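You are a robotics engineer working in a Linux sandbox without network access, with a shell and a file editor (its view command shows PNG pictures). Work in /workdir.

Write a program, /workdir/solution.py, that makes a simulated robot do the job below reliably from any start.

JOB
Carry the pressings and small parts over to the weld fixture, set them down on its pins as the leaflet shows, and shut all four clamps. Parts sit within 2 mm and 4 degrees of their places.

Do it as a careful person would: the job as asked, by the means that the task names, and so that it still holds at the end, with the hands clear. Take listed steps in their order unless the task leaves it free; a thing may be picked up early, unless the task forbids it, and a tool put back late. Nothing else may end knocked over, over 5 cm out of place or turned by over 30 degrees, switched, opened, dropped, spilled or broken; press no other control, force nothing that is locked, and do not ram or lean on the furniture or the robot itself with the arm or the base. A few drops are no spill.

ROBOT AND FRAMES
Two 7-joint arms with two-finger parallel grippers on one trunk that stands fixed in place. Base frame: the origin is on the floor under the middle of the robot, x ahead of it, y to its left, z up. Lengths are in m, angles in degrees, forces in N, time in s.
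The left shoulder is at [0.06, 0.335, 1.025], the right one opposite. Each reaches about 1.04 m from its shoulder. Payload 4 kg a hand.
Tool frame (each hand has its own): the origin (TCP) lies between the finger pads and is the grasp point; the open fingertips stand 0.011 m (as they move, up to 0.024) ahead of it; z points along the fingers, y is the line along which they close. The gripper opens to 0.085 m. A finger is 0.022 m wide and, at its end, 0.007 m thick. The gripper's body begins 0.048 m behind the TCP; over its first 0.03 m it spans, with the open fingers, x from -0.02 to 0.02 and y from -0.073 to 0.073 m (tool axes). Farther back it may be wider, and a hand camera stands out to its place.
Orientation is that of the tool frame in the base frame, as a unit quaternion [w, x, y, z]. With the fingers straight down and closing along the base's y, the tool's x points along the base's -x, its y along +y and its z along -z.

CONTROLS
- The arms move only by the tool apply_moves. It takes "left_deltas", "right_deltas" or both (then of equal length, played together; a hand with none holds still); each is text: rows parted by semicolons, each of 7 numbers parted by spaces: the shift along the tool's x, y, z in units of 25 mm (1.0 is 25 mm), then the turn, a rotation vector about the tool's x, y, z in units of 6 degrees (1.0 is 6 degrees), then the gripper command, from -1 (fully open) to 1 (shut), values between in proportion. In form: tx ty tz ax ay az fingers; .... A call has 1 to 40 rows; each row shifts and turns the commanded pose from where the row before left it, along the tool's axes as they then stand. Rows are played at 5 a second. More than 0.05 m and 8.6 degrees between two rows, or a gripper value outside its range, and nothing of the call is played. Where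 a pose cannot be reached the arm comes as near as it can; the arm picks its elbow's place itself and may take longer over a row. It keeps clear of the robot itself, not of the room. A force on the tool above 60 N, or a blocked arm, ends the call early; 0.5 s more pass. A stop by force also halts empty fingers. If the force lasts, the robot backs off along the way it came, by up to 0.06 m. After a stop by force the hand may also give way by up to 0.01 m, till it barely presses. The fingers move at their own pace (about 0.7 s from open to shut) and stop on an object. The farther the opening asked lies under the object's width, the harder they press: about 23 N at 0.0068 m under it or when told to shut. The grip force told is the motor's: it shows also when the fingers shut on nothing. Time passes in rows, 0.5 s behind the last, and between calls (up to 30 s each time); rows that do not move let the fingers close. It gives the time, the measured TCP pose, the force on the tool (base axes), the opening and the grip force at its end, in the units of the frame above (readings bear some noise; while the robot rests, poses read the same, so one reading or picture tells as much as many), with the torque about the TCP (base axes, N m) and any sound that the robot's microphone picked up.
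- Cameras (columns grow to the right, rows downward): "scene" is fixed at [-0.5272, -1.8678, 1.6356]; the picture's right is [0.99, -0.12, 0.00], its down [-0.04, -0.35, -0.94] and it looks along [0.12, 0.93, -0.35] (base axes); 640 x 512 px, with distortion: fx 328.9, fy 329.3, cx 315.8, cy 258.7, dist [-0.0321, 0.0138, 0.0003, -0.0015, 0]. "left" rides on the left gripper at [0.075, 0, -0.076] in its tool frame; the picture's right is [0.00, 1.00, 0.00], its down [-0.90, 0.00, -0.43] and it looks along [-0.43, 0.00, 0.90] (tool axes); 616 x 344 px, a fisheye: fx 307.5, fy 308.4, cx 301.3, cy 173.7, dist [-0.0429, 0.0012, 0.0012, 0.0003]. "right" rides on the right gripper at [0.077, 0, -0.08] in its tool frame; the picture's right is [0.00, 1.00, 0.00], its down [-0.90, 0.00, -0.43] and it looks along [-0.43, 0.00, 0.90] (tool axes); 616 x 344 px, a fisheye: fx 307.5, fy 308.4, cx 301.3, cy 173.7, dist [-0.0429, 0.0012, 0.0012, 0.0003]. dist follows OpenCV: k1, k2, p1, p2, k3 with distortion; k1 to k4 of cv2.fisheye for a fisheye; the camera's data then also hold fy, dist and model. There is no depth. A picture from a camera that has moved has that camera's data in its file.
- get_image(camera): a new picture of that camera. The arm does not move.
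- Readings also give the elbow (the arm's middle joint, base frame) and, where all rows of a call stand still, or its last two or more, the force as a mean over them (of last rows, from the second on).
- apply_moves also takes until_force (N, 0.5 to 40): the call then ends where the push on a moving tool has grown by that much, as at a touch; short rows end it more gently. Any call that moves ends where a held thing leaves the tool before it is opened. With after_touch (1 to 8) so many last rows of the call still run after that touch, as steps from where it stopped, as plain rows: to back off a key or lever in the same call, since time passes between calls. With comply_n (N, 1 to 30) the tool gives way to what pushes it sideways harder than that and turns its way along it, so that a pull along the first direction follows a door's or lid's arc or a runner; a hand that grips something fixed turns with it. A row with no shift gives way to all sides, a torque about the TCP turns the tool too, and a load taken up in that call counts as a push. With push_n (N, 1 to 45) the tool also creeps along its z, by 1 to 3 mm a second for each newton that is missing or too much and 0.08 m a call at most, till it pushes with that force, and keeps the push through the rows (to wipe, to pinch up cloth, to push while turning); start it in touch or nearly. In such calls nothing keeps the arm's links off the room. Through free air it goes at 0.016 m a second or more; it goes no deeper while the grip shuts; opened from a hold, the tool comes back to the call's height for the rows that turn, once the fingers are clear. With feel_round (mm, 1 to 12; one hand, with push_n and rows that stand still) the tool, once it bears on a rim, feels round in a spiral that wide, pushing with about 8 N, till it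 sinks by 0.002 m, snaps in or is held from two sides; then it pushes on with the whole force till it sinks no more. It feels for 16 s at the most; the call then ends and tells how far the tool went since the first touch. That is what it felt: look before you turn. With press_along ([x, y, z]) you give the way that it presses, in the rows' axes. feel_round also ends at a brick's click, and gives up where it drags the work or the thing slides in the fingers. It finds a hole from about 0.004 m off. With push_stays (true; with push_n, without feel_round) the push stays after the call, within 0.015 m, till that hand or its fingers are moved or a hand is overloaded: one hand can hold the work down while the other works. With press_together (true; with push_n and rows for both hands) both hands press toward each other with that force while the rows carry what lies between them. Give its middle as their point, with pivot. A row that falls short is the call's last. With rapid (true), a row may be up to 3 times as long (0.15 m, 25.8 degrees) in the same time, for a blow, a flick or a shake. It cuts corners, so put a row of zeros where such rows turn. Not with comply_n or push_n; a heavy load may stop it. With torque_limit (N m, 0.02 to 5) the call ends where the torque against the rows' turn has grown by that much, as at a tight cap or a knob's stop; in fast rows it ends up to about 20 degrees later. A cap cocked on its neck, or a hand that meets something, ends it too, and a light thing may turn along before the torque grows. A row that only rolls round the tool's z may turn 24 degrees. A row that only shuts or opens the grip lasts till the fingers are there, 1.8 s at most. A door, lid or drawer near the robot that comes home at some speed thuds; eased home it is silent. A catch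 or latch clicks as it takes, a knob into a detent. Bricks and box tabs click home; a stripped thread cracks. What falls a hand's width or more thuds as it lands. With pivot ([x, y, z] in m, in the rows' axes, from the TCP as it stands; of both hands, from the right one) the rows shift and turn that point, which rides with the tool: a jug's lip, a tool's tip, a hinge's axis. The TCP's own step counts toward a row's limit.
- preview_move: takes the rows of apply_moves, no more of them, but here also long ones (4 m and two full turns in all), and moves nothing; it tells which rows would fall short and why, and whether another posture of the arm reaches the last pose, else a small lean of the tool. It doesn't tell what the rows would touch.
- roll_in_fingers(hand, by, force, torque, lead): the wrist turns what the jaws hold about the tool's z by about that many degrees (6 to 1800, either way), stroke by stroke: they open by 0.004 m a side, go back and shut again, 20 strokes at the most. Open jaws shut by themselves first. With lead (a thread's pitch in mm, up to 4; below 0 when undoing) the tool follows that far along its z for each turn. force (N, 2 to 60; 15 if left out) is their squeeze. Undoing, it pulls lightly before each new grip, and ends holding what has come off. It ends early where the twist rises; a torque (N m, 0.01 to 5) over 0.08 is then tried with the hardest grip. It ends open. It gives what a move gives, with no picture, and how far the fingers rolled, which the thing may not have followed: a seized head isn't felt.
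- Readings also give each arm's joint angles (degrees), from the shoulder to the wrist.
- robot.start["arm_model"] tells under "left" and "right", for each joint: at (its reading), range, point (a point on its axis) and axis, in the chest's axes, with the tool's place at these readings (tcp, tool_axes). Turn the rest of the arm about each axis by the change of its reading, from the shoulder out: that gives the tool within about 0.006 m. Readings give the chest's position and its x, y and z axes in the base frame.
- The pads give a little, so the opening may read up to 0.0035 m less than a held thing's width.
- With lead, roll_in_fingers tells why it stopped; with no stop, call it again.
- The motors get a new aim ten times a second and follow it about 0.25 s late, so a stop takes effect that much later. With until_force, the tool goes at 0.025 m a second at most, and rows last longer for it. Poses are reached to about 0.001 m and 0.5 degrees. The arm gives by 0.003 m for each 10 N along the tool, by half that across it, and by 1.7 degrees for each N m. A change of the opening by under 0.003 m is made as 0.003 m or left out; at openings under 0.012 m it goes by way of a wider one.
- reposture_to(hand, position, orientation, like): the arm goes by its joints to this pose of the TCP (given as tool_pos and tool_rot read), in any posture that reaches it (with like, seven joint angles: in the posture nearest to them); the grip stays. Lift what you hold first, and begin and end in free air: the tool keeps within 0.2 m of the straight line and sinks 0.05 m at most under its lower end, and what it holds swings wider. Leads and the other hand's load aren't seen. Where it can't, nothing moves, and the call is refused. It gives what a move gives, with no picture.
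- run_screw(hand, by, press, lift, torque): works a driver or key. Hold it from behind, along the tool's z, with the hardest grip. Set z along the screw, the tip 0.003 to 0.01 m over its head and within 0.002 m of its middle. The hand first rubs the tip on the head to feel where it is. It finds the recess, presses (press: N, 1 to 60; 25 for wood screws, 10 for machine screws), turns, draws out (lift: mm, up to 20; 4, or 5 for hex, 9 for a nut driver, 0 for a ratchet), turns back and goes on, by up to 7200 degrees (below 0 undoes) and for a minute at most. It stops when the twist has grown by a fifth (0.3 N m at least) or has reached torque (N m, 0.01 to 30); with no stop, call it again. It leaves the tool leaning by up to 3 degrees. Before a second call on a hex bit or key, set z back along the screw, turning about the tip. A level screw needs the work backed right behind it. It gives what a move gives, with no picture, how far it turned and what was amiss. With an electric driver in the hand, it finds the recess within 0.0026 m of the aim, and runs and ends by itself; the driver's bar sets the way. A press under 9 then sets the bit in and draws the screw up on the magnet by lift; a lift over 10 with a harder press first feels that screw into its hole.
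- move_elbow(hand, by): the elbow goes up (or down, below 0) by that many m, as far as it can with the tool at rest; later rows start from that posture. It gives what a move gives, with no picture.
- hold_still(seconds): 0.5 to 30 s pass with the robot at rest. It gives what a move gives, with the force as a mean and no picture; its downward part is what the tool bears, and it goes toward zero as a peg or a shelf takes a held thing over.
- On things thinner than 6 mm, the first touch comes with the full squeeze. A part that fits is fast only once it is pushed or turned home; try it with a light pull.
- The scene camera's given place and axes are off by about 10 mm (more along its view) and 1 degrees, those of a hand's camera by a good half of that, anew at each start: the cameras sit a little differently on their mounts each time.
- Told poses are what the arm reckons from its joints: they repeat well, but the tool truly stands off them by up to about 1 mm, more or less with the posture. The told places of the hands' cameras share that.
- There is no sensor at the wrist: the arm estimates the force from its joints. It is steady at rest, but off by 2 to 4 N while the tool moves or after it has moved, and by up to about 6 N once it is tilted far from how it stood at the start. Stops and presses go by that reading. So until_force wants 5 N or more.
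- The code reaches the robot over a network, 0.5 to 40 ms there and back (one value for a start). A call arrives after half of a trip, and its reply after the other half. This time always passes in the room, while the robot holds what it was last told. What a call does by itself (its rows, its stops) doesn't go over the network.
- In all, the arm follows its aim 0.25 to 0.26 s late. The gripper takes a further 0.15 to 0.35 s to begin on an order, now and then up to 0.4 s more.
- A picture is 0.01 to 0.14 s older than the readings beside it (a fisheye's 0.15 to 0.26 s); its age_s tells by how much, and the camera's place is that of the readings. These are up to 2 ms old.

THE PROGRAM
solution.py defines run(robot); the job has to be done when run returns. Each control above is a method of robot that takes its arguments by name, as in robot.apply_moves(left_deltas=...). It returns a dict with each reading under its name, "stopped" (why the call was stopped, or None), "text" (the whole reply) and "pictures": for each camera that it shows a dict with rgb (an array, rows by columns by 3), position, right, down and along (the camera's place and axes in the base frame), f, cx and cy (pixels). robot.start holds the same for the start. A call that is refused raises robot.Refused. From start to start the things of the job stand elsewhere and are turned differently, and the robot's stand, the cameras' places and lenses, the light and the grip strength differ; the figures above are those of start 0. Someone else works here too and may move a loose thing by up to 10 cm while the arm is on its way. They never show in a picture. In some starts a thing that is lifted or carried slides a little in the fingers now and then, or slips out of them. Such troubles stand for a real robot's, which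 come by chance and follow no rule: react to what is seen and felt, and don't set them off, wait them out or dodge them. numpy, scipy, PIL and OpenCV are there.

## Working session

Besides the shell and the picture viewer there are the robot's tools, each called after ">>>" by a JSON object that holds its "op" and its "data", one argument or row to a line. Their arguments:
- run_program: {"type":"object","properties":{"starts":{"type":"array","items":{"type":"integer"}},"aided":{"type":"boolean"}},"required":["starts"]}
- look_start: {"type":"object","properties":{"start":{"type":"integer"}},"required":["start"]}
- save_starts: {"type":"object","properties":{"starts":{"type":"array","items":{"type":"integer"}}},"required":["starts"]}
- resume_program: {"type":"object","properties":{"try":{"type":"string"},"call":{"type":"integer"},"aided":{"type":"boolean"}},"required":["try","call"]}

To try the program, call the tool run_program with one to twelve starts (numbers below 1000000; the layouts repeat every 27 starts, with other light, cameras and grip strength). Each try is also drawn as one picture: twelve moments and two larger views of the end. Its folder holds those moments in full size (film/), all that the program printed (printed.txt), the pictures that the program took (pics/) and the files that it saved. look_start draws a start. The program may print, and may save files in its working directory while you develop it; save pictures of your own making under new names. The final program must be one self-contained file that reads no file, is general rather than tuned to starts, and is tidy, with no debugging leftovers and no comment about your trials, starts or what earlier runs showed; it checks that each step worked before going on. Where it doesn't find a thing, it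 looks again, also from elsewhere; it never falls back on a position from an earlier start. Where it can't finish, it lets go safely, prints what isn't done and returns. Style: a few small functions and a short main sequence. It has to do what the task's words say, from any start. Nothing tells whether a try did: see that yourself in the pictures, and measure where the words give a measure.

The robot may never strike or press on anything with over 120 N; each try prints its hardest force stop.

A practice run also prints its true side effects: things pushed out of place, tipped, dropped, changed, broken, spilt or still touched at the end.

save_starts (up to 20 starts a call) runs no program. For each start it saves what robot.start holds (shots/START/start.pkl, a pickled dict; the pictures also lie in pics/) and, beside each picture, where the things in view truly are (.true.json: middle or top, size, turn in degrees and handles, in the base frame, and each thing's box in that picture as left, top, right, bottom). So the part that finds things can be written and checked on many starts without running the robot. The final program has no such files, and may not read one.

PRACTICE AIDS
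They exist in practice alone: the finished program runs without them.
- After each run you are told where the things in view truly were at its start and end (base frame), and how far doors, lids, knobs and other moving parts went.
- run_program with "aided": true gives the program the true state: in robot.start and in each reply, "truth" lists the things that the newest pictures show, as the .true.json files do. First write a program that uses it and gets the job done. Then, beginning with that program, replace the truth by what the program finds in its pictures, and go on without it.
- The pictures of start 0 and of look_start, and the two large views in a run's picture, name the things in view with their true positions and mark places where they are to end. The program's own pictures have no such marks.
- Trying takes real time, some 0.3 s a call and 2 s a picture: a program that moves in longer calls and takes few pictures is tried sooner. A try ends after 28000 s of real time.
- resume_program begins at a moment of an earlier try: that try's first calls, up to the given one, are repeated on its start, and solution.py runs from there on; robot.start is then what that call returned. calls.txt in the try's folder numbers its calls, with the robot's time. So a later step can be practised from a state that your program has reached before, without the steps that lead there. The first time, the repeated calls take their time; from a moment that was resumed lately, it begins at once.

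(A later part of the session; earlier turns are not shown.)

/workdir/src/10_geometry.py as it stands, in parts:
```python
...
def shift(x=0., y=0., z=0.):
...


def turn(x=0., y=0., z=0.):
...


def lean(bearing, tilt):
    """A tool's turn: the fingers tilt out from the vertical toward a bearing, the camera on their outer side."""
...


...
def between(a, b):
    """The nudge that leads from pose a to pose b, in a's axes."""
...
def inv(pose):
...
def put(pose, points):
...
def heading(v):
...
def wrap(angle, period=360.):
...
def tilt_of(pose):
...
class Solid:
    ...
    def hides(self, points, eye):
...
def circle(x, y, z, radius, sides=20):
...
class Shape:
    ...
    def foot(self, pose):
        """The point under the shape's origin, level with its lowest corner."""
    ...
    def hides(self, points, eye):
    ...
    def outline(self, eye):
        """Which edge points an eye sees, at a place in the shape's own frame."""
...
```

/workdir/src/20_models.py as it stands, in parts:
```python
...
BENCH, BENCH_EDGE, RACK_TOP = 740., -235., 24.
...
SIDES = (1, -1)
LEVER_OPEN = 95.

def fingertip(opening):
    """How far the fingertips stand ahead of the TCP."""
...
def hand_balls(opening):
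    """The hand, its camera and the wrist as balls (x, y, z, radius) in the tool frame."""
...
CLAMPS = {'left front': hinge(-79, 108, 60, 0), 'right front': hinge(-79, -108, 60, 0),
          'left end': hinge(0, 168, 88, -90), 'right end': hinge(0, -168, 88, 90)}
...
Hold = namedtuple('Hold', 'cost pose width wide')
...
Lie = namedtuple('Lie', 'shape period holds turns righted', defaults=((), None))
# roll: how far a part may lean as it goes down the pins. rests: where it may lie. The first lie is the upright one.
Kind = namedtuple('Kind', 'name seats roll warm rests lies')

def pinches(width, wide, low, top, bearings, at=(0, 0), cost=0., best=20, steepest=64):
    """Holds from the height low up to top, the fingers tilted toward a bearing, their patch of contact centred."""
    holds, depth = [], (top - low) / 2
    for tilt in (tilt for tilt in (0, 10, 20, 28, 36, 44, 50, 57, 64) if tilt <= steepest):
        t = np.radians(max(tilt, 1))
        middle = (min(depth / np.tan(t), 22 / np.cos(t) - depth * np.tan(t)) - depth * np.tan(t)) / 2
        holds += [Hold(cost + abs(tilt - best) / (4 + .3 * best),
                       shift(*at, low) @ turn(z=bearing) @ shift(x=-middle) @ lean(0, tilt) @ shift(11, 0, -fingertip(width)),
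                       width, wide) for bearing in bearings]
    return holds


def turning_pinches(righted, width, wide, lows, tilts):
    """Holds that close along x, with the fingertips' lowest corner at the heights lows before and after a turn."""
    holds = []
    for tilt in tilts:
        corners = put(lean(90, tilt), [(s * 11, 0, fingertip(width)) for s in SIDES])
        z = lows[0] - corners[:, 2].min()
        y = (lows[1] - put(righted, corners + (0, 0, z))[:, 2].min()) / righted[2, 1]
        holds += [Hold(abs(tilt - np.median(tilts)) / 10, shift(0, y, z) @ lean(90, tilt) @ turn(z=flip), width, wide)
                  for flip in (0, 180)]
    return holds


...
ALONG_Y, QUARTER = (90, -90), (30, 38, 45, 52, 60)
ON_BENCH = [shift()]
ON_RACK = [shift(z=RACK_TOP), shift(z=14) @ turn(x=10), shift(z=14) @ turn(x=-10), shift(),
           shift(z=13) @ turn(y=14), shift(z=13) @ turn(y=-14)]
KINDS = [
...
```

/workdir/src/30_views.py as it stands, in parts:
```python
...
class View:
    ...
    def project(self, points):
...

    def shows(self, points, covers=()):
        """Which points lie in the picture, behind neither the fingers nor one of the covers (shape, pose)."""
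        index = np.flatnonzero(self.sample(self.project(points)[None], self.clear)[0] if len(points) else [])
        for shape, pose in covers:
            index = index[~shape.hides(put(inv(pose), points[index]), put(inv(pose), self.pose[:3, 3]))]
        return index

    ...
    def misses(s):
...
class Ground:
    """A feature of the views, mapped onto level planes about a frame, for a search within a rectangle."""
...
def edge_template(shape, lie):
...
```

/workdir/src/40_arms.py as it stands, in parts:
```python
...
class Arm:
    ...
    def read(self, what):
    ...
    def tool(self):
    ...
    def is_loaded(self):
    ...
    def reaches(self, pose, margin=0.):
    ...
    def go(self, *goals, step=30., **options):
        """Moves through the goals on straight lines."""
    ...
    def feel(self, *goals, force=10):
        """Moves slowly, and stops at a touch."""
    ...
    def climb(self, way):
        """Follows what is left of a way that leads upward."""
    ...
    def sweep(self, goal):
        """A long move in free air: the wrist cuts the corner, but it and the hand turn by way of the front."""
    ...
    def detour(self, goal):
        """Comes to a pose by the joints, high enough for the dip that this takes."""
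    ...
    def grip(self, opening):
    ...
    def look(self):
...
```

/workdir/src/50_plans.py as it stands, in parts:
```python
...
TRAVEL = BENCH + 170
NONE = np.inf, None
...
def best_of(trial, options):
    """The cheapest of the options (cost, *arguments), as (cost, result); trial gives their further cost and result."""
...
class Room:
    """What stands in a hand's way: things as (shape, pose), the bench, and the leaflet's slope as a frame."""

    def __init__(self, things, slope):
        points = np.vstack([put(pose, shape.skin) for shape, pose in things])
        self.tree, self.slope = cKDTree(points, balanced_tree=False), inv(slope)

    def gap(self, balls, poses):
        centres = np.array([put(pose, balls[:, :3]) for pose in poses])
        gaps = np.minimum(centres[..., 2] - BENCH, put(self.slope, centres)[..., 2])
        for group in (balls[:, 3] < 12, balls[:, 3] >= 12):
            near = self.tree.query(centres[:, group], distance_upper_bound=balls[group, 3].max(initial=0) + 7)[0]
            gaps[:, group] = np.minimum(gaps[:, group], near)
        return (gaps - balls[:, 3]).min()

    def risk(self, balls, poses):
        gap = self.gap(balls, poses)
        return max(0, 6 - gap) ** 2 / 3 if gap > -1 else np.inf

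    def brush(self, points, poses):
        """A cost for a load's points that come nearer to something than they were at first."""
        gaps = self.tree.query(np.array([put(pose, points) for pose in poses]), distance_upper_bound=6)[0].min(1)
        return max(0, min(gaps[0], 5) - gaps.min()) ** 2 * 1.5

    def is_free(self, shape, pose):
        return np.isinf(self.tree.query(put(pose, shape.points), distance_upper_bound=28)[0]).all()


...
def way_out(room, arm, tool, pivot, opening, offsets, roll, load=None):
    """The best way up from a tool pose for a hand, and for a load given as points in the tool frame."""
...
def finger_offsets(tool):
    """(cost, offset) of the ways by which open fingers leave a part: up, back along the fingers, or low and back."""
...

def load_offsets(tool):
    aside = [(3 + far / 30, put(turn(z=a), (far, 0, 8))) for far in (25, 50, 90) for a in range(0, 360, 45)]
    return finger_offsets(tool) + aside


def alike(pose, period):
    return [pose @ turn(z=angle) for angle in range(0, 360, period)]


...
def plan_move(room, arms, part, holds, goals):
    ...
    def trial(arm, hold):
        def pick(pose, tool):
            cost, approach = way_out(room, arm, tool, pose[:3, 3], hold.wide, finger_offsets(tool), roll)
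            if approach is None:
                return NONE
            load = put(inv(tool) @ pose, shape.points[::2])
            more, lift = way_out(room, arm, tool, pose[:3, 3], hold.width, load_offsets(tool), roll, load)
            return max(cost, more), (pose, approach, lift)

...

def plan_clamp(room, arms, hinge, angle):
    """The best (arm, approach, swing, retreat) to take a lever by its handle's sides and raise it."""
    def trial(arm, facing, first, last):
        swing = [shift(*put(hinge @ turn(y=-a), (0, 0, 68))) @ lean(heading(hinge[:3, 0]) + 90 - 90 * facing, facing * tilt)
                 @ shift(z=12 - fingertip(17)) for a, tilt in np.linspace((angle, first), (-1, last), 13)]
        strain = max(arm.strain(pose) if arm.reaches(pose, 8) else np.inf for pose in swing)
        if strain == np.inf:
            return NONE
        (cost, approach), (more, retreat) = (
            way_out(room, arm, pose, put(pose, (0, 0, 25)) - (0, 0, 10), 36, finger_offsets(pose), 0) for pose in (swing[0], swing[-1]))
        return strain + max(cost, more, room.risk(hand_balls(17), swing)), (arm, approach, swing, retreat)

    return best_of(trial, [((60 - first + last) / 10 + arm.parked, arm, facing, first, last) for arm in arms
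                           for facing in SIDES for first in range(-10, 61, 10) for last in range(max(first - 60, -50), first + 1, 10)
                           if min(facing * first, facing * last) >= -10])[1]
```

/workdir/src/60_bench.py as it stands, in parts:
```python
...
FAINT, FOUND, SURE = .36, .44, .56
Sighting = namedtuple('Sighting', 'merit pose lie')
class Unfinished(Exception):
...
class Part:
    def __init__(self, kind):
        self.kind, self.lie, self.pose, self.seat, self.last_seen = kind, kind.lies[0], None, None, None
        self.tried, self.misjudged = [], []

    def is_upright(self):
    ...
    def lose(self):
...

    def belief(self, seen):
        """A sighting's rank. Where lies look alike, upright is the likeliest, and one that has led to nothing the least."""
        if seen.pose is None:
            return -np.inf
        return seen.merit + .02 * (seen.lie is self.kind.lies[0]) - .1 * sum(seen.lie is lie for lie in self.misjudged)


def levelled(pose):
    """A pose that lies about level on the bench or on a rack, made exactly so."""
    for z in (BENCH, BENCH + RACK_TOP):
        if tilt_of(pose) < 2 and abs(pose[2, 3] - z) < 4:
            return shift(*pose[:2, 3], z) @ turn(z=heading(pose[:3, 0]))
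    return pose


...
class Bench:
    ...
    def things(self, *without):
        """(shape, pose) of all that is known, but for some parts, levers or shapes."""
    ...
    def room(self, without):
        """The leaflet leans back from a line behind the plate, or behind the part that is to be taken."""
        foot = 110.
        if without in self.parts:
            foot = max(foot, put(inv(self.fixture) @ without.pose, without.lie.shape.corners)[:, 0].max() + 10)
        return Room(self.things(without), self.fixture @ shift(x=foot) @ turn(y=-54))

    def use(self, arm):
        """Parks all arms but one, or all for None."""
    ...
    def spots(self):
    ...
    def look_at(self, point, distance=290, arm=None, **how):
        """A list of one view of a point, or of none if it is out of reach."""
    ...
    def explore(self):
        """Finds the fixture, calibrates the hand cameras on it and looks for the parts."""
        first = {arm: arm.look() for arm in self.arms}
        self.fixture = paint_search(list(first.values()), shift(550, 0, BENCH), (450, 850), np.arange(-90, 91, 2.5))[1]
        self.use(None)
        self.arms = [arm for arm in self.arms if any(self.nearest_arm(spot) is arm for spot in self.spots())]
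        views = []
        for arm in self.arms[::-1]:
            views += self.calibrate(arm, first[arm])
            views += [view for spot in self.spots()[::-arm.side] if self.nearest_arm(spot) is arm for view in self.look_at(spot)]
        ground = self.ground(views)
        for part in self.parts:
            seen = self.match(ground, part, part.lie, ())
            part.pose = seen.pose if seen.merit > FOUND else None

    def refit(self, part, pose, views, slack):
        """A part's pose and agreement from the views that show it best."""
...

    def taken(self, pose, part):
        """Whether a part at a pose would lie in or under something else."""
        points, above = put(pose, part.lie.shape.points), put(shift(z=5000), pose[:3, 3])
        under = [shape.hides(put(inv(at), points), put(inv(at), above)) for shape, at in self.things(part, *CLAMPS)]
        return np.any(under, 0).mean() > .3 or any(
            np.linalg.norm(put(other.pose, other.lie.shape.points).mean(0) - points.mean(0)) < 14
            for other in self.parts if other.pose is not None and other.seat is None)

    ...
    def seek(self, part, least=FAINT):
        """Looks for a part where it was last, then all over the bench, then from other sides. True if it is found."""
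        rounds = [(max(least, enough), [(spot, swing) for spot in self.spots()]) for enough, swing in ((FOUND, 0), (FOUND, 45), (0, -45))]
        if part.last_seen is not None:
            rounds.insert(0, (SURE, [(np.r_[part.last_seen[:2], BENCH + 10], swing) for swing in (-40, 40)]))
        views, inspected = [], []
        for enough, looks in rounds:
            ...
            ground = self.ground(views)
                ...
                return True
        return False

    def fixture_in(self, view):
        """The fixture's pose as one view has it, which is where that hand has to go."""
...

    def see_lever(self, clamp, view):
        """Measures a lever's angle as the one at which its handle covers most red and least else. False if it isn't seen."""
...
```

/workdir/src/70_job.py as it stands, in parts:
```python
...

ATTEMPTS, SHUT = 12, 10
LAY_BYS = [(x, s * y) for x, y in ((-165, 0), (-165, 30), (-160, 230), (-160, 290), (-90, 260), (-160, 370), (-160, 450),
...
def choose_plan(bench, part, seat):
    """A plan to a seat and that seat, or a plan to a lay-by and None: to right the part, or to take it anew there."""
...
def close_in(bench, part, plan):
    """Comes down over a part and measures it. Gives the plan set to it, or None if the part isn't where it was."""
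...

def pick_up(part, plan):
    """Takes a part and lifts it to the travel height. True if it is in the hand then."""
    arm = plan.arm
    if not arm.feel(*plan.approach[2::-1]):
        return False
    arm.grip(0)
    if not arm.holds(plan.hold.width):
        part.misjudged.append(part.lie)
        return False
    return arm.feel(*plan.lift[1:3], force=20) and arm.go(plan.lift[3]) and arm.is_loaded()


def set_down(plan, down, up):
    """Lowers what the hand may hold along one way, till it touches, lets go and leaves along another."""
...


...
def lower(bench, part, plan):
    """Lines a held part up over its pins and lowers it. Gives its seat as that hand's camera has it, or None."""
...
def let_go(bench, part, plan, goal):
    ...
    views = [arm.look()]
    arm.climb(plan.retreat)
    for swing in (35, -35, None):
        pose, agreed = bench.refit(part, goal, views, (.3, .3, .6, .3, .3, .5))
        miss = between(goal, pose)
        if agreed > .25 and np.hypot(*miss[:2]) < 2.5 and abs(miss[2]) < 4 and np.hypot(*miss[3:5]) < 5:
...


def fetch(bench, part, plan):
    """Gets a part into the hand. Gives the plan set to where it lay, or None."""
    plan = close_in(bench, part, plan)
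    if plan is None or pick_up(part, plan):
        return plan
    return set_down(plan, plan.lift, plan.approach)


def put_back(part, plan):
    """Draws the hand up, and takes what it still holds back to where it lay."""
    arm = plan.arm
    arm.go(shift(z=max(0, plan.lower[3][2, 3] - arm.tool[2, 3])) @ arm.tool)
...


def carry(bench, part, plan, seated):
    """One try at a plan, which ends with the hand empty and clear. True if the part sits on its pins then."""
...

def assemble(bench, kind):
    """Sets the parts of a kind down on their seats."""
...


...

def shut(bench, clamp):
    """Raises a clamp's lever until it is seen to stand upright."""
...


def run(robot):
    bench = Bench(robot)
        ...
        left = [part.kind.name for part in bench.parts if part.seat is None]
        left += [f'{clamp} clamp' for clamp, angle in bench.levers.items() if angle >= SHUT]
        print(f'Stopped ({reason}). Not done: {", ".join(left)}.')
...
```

```bash
cd /workdir && rm -rf /tmp/src_v2 && cp -r src /tmp/src_v2 && python3 - <<'E'
def edit(p,pairs):
    s=open(p).read()
    for a,b in pairs:
        if isinstance(a,tuple): a=s[s.index(a[0]):s.index(a[1]) if a[1] else None]
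        assert s.count(a)==1,(p,a[:60],s.count(a)); s=s.replace(a,b)
    open(p,'w').write(s)

edit('src/20_models.py',[
(("def pinches(width","def turning_pinches"),'''def pinches(width, wide, low, top, bearings, at=(0, 0), cost=0., best=20, steepest=64):
    """Holds from the height low up to top, the fingers tilted toward a bearing, their patch of contact centred.

    Each comes also in a dearer form for tight places: higher up, and with the fingers less far open.
    """
    holds = []
    for more, wide, low in ((0, wide, low), (6, max(width + 7, 13), min((low + top) / 2, low + 6))):
        for tilt in (tilt for tilt in (0, 10, 20, 28, 36, 44, 50, 57, 64) if tilt <= steepest):
            t, depth = np.radians(max(tilt, 1)), (top - low) / 2
            middle = (min(depth / np.tan(t), 22 / np.cos(t) - depth * np.tan(t)) - depth * np.tan(t)) / 2
            holds += [Hold(cost + more + abs(tilt - best) / (4 + .3 * best),
                           shift(*at, low) @ turn(z=bearing) @ shift(x=-middle) @ on_tips(tilt, width), width, wide)
                      for bearing in bearings]
    return holds


'''),
("def pinches(width","""def on_tips(tilt, opening):
    \"\"\"The pose of a tool that tilts toward x and stands on the origin with the lowest edge of its fingertips.\"\"\"
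    return lean(0, tilt) @ shift(11, 0, -fingertip(opening))


def pinches(width"""),
("""ON_BENCH = [shift()]
ON_RACK = [shift(z=RACK_TOP), shift(z=14) @ turn(x=10), shift(z=14) @ turn(x=-10), shift(),
           shift(z=13) @ turn(y=14), shift(z=13) @ turn(y=-14)]""",
"""ON_BENCH = [shift(z=z) for z in (0, 16, 44, 74, 54, RACK_TOP)]
ON_RACK = [shift(z=RACK_TOP), shift(z=14) @ turn(x=10), shift(z=14) @ turn(x=-10), shift(),
           shift(z=13) @ turn(y=14), shift(z=13) @ turn(y=-14), shift(z=43)]"""),
("rests: where it may lie. The first","rests: the levels and slopes on which it may lie.\n# The first"),
])

edit('src/30_views.py',[
("    def shows(self, points, covers=()):",'''    def without(self, things):
        """The same view, blind along the edges of known things (shape, pose)."""
        view = copy(self)
        view.clear = self.clear.copy()
        for shape, pose in things:
            points = put(pose, shape.points[shape.outline(put(inv(pose), self.pose[:3, 3]))])
            for pixel in self.project(points[self.shows(points, [thing for thing in things if thing[1] is not pose])]):
                cv2.circle(view.clear, tuple(pixel.round().astype(int)), 2, 0, -1)
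        return view

    def shows(self, points, covers=()):'''),
])

edit('src/50_plans.py',[
(('''    """What stands in a hand's way''',"    def gap(self"),'''    """What stands in a hand's way: things as (shape, pose), the bench, and the leaflet, which leans back from its foot."""

    def __init__(self, things, fixture, foot):
        self.tree = cKDTree(np.vstack([put(pose, shape.skin) for shape, pose in things]), balanced_tree=False)
        self.local, self.slope = inv(fixture), inv(fixture @ shift(x=foot) @ turn(y=-54))

    def brink(self, point):
        """A cost for a load near the bench's edge."""
        return max(0, BENCH_EDGE + 70 - put(self.local, point)[0]) / 6

'''),
(("def load_offsets(tool):","def alike("),'''def load_offsets(room, tool):
    """A load may also be drawn aside first: out from under something, or in from the bench's edge."""
    aside = [(3 + far / 30, put(turn(z=a), (far, 0, 8))) for far in (25, 50, 90) for a in range(0, 360, 45)]
    return [(cost + room.brink(tool[:3, 3] + offset), offset) for cost, offset in finger_offsets(tool) + aside]


'''),
("load_offsets(tool), roll, load)","load_offsets(room, tool), roll, load)"),
(("def plan_clamp(",None),'''def plan_drag(room, arms, part):
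    """The best (arm, approach, step) to put shut fingertips on a part and drag it a step toward the open."""
    points = put(part.pose, part.lie.shape.skin[::5])
    middle = points.mean(0)
    top = shift(*middle[:2], points[np.argsort(np.linalg.norm(points - middle, axis=1))[:len(points) // 2], 2].max())
    body = np.insert(points[points[:, 2] > points[:, 2].min() + 7], 3, 2, axis=1)
    steps = [put(turn(z=a), (35, 0, 0)) for a in range(0, 360, 30)]
    steps = [(room.risk(body, [shift(*step * s) for s in (.4, .7, 1)]) + room.brink(middle + step)
              + 30 - np.linalg.norm(put(room.local, middle + step)) / 10, step) for step in steps]

    def trial(arm, tool):
        cost, approach = way_out(room, arm, tool, top[:3, 3], 0, finger_offsets(tool), 0)
        more, step = NONE if approach is None else best_of(
            lambda step: (room.risk(hand_balls(0), [shift(*step * s) @ tool for s in (.25, .5, .75, 1)]), step), steps)
        return cost + more, (arm, approach, step)

    tools = [(tilt / 10, top @ turn(z=bearing) @ on_tips(tilt, 0)) for tilt in (10, 25, 40, 55) for bearing in range(0, 360, 30)]
    return best_of(trial, [(cost + arm.strain(tool), arm, tool) for arm in arms for cost, tool in tools if arm.reaches(tool, 45)])[1]


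def plan_clamp(room, arms, hinge, angles):
    """The best (arm, approach, swing, retreat) to take a lever by its handle's sides and swing it between two angles."""
    def trial(arm, facing, tilts):
        swing = [shift(*put(hinge @ turn(y=-a), (0, 0, 68)))
                 @ lean(heading(hinge[:3, 0]) + 90 - 90 * facing, facing * np.interp(a, (-1, LEVER_OPEN), tilts))
                 @ shift(z=12 - fingertip(17)) for a in np.linspace(*angles, 13)]
        strain = max(arm.strain(pose) if arm.reaches(pose, 8) else np.inf for pose in swing)
        if strain == np.inf:
            return NONE
        (cost, approach), (more, retreat) = (
            way_out(room, arm, pose, put(pose, (0, 0, 25)) - (0, 0, 10), 36, finger_offsets(pose), 0) for pose in (swing[0], swing[-1]))
        return strain + max(cost, more, room.risk(hand_balls(17), swing)), (arm, approach, swing, retreat)

    return best_of(trial, [((60 - low + high) / 10 + arm.parked, arm, facing, (high, low)) for arm in arms
                           for facing in SIDES for low in range(-10, 61, 10) for high in range(max(low - 60, -50), low + 1, 10)
                           if min(facing * low, facing * high) >= -10])[1]
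'''),
])

edit('src/60_bench.py',[
("self.tried, self.misjudged = [], []","self.tried, self.misses = [], []"),
(("    def belief(self, seen):","def levelled(pose):"),'''    def miss(self):
        """Notes that the part could not be taken where and as it seemed to lie."""
        self.misses.append((self.pose, self.lie))

    def misses_near(self, pose):
        return [lie for place, lie in self.misses if np.linalg.norm((place - pose)[:3, 3]) < 20]

    def sighting(self, merit, pose):
        """Where lies look alike, upright is the likeliest. A place and a lie that have led to nothing count for less."""
        doubt = sum(.05 + .05 * (lie is self.lie) for lie in self.misses_near(pose))
        return Sighting(merit + .02 * self.is_upright() - doubt, pose, self.lie)


def ranked(sightings, least):
    return sorted((seen for seen in sightings if seen.merit > least), key=lambda seen: -seen.merit)


'''),
("return Room(self.things(without), self.fixture @ shift(x=foot) @ turn(y=-54))","return Room(self.things(without), self.fixture, foot)"),
("""            seen = self.match(ground, part, part.lie, ())
            part.pose = seen.pose if seen.merit > FOUND else None
""","""            part.pose = next((seen.pose for seen in ranked(self.match(ground, part, part.lie), FOUND)), None)
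"""),
(("    def taken(self, pose, part):","    def fixture_in(self, view):"),'''    def under(self, points):
        """Which points lie in or under something known, the levers aside."""
        above = points[0] + (0, 0, 5000)
        return np.any([shape.hides(put(inv(at), points), put(inv(at), above)) for shape, at in self.things(*CLAMPS)], 0)

    def could_lie(self, shape, pose):
        """Whether there is room for a shape at a pose and, if it is level, something to bear it."""
        points, skin = put(pose, shape.points), put(pose, shape.skin[::7])
        crowded = self.under(points).mean() > .3 or any(
            np.linalg.norm(put(other.pose, other.lie.shape.points).mean(0) - points.mean(0)) < 14
            for other in self.parts if other.pose is not None and other.seat is None)
        return not crowded and (pose[2, 3] < BENCH + 5 or tilt_of(pose) > 5 or (self.under(skin - (0, 0, 4)) > self.under(skin)).any())

    def ground(self, views, near=None):
        """The edges in the views that nothing known accounts for, all over the bench or near a point."""
        views = [view.without(self.things()) for view in views]
        if near is None:
            return Ground(views, edge_directions, self.fixture @ shift(x=-20), (220, 580), 2, 170)
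        return Ground(views, edge_directions, shift(*near[:2], BENCH), (30, 30), 2, 170)

    def match(self, ground, part, lie):
        """The Sightings of a part in a lie."""
        sightings, best, part.lie, size = [], FAINT, lie, np.ptp(lie.shape.corners, axis=0).max()
        for rest in part.kind.rests:
            slack = (5, 5, 8, 5, 5, 5) if part.kind.rests is ON_RACK else (5, 5, 1. * rest[2, 3].any(), 0, 0, 5)
            yaws = np.arange(0, lie.period, min(15, 600 / size))
            for score, guess in ground.search(edge_template(lie.shape, rest), yaws, 3 if size > 100 else 14, 15):
                if score > best - .2 and self.could_lie(lie.shape, guess @ rest):
                    for mistaken in (0, 90)[:1 + (40 < size < 60)]:
                        pose, agreed = self.refit(part, guess @ rest @ turn(z=mistaken), ground.views, slack)
                        sightings.append(part.sighting((score + agreed) / 2, levelled(pose)))
                        best = max(best, sightings[-1].merit)
            if best > SURE:
                break
        return sightings

    def search(self, ground, part):
        """The Sightings of a part in any lie, the best first."""
        return ranked((seen for lie in part.kind.lies for seen in self.match(ground, part, lie)), FAINT)

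    def inspect(self, part, place):
        """The Sightings of a part near a place, from close by."""
        views = [view for swing in (-45, 0, 45) for view in self.look_at(place, swing=swing, best_tilt=45)]
        return self.search(self.ground(views, place), part)

    def seek(self, part, least=FAINT):
        """Looks for a part where it was last, then all over the bench, then from other sides. True if it is found."""
        rounds = [(max(least, enough), [(spot, swing) for spot in self.spots()]) for enough, swing in ((FOUND, 0), (FOUND, 45), (0, -45))]
        if part.last_seen is not None:
            rounds.insert(0, (SURE, [(np.r_[part.last_seen[:2], BENCH + 10], swing) for swing in (-40, 40)]))
        views, inspected, found = [], [], []
        for count, (enough, looks) in enumerate(rounds, 1):
            views += [view for spot, swing in looks for view in self.look_at(spot, swing=swing, best_tilt=25 + abs(swing) // 4)]
            for place in (seen.pose[:3, 3] for seen in self.search(self.ground(views), part)):
                if len(inspected) < 2 * count and not ranked(found, SURE) and all(np.linalg.norm(place - p) > 25 for p in inspected):
                    inspected.append(place)
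                    found += self.inspect(part, place)
            if ranked(found, enough):
                _, part.pose, part.lie = ranked(found, enough)[0]
                return True
        return False

    def seat_under(self, part):
        """The number of the seat on which a loose part happens to sit as it should, or None."""
        for seat, place in enumerate(part.kind.seats):
            miss = between(self.fixture @ place, part.pose)
            askew = abs(wrap(miss[5], part.lie.period)) * (part.lie.period > 15)
            if part.is_upright() and np.linalg.norm(miss[:3]) < 4 and askew < 3:
                return seat
        return None

'''),
])

edit('src/70_job.py',[
("        part.misjudged.append(part.lie)\n        return False\n","        return False\n"),
(("def fetch(bench","def put_back("),'''def fetch(bench, part, plan):
    """Gets a part into the hand, at the travel height. Gives the plan set to where it lay, or None."""
    plan = close_in(bench, part, plan)
    if plan is None or not take(plan):
        part.miss()
    elif plan.arm.feel(*plan.lift[1:3], force=20) and plan.arm.go(plan.lift[3]) and plan.arm.is_loaded():
        return plan
    return plan and set_down(plan, plan.lift, plan.approach)


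'''),
(("def pick_up(part, plan):","def set_down("),'''def take(plan):
    """Closes the hand on a part. True if the fingers stop at its width."""
    arm = plan.arm
    if arm.feel(*plan.approach[2::-1]):
        arm.grip(0)
    return arm.holds(plan.hold.width)


'''),
("""    arm.climb(plan.retreat)
    for swing in (35, -35, None):""","""    arm.climb(plan.retreat)
    for clamp in CLAMPS:
        bench.see_lever(clamp, views[0])
    for swing in (35, -35, None):"""),
("""    arm = plan.arm
    arm.go(shift(z=max(0, plan.lower[3][2, 3] - arm.tool[2, 3])) @ arm.tool)
    if arm.is_loaded():
        arm.sweep(plan.lift[3]) or arm.detour(plan.lift[3])
        set_down(plan, plan.lift, plan.approach)
        part.pose = plan.start
""","""    arm = plan.arm
    arm.climb(plan.lower[3:] if arm.is_loaded() else [shift(z=max(0, plan.lower[3][2, 3] - arm.tool[2, 3])) @ arm.tool])
    if arm.is_loaded() and arm.sweep(plan.lift[3]):
        part.pose = plan.start
    else:
        part.pose = arm.tool
    if arm.is_loaded():
        set_down(plan, plan.lift, plan.approach)
"""),
(("def assemble(bench, kind):","def run(robot):"),'''def drag(bench, part):
    """Draws a part that can't be taken where it lies a little way toward the open, under the shut fingertips."""
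    plan = plan_drag(bench.room(part), bench.arms, part)
    part.miss()
    part.lose()
    if plan is not None:
        arm, approach, step = plan
        bench.use(arm)
        arm.asked = 0.
        if arm.sweep(approach[3]) and arm.go(approach[2]):
            if not arm.feel(approach[1], approach[0], shift(z=-10) @ approach[0], force=6):
                arm.feel(shift(z=-1.5) @ arm.tool, shift(*step - (0, 0, 1.5)) @ arm.tool, force=25)
            arm.go(shift(z=6) @ arm.tool, shift(z=6) @ approach[0], *approach[1:], step=10, until_force=20)


def advance(bench, part, seat):
    """One step with a loose part: to a seat if it can go there, else to where or how it will be easier to take."""
    plan, seat = choose_plan(bench, part, seat)
    if plan is None or len(part.misses_near(part.pose)) % 3 == 2:
        drag(bench, part)
    elif carry(bench, part, plan, seat is not None):
        part.seat = seat


def assemble(bench, kind):
    """Sets the parts of a kind down on their seats, with all clamps open."""
    parts = [part for part in bench.parts if part.kind is kind]
    for _ in range(ATTEMPTS * len(parts)):
        for part in (part for part in parts if part.seat is None):
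            if part.pose is None and not bench.seek(part):
                raise Unfinished(f'a {kind.name} was not found')
            part.seat = bench.seat_under(part)
        free = set(range(len(parts))) - {part.seat for part in parts}
        if not free:
            return
        for clamp in (clamp for clamp, angle in bench.levers.items() if angle < LEVER_OPEN):
            set_clamp(bench, clamp, LEVER_OPEN)
        loose = [part for part in parts if part.seat is None]
        advance(bench, max(loose, key=lambda part: put(inv(bench.fixture), part.pose[:3, 3])[1]), min(free))
    raise Unfinished(f'a {kind.name} could not be set down')


def swing_lever(bench, clamp, arm, approach, swing, retreat):
    """Takes a clamp's lever by its handle and swings it, unless it is seen to stand elsewhere than was planned."""
    angle = bench.levers[clamp]
    bench.use(arm)
    arm.asked = 85.
    view = arm.look() if arm.sweep(approach[3]) else None
    if view is None or bench.see_lever(clamp, view) and abs(bench.levers[clamp] - angle) > 10:
        return
    fix, arm.asked = bench.fixture_in(view) @ inv(bench.fixture), 36.
    if arm.go(fix @ approach[2]) and arm.feel(fix @ approach[1], fix @ approach[0]):
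        arm.grip(0)
        arm.feel(*(fix @ pose for pose in swing[1:]), force=35)
    arm.grip(36.)
    at_end = np.linalg.norm(arm.tool - swing[-1]) < 15
    arm.climb([fix @ pose for pose in retreat] if at_end else [shift(z=TRAVEL + 30 - arm.tool[2, 3]) @ arm.tool])
    arm.grip(85.)


def set_clamp(bench, clamp, angle):
    """Swings a clamp's lever until it is seen to stand at an angle."""
    for _ in range(4):
        hinge = bench.fixture @ CLAMPS[clamp]
        plan = plan_clamp(bench.room(clamp), bench.arms, hinge, (bench.levers[clamp], angle - 1))
        if plan is None:
            break
        swing_lever(bench, clamp, *plan)
        from_aside = (view for swing in (40, -40) for view in bench.look_at(put(hinge, (0, 0, 40)), arm=plan[0], swing=swing))
        if any(bench.see_lever(clamp, view) for view in chain([plan[0].look()], from_aside)) and abs(bench.levers[clamp] - angle) < 10:
            return
    raise Unfinished(f'the {clamp} lever could not be moved')


'''),
("            shut(bench, clamp)","            set_clamp(bench, clamp, LEVER_SHUT)"),
("if angle >= SHUT]","if angle >= LEVER_SHUT + 10]"),
("ATTEMPTS, SHUT = 12, 10","ATTEMPTS = 12"),
])
edit('src/20_models.py',[("LEVER_OPEN = 95.","LEVER_SHUT, LEVER_OPEN = 0., 95.")])
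E
sed -n '/^def put_back/,/^def drag/p' src/70_job.py
```

```text
def put_back(part, plan):
    """Draws the hand up, and takes what it still holds back to where it lay."""
    arm = plan.arm
    arm.climb(plan.lower[3:] if arm.is_loaded() else [shift(z=max(0, plan.lower[3][2, 3] - arm.tool[2, 3])) @ arm.tool])
    if arm.is_loaded() and arm.sweep(plan.lift[3]):
        part.pose = plan.start
    else:
        part.pose = arm.tool
    if arm.is_loaded():
        set_down(plan, plan.lift, plan.approach)


def carry(bench, part, plan, seated):
    """One try at a plan, which ends with the hand empty and clear. True if the part sits on its pins then."""
    part.tried.append(plan)
    plan = fetch(bench, part, plan)
    goal = lower(bench, part, plan) if plan and seated else None
    if goal is not None:
        felt, part.pose = plan.arm.is_loaded(), plan.goal
        if not let_go(bench, part, plan, goal):
            part.lose()
            if not felt or bench.seek(part, SURE):
                return False
        part.pose, part.lie = plan.goal, part.kind.lies[0]
        return True
    if plan and not seated and plan.arm.sweep(plan.lower[3]) and plan.arm.is_loaded():
        set_down(plan, plan.lower, plan.retreat)
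        part.pose = plan.goal
        part.tried.clear()
    elif plan:
        put_back(part, plan)
    part.lose()
    return False


def drag(bench, part):
```

```bash
cd /workdir; ls; ls dev src; wc -l src/*.py; cat dev/mk.sh
```

```text
__pycache__
dev
pics
runs
shots
solution.py
src
start0
dev:
ba.py
base.py
brief.sh
cam.py
dbg.py
drops.py
e1.py
e2.py
e3.py
e4.py
e5.py
e6.py
exp_aim.py
exp_drop.py
exp_scatter.py
he0.npy
holds.py
inhand.py
lib.py
mk.sh
mock.py
mont.py
ortho.py
scatter.py
scatter018.pkl
shapefit.py
slips.py
story.py
t1.py
t10.py
t11.py
t12.py
t13.py
t14.py
t15.py
t2.py
t3.py
t4.py
t5.py
t6.py
t7.py
t8.py
t9.py
top.py

src:
10_geometry.py
20_models.py
30_views.py
40_arms.py
50_plans.py
60_bench.py
70_job.py
  164 src/10_geometry.py
  186 src/20_models.py
  228 src/30_views.py
  165 src/40_arms.py
  188 src/50_plans.py
  244 src/60_bench.py
  268 src/70_job.py
 1443 total
#!/bin/bash
# mk.sh piece... : builds solution.py from src and the given dev pieces
cd /workdir; cat src/*.py "$@" > solution.py; python3 -m py_compile solution.py; date +%T
```

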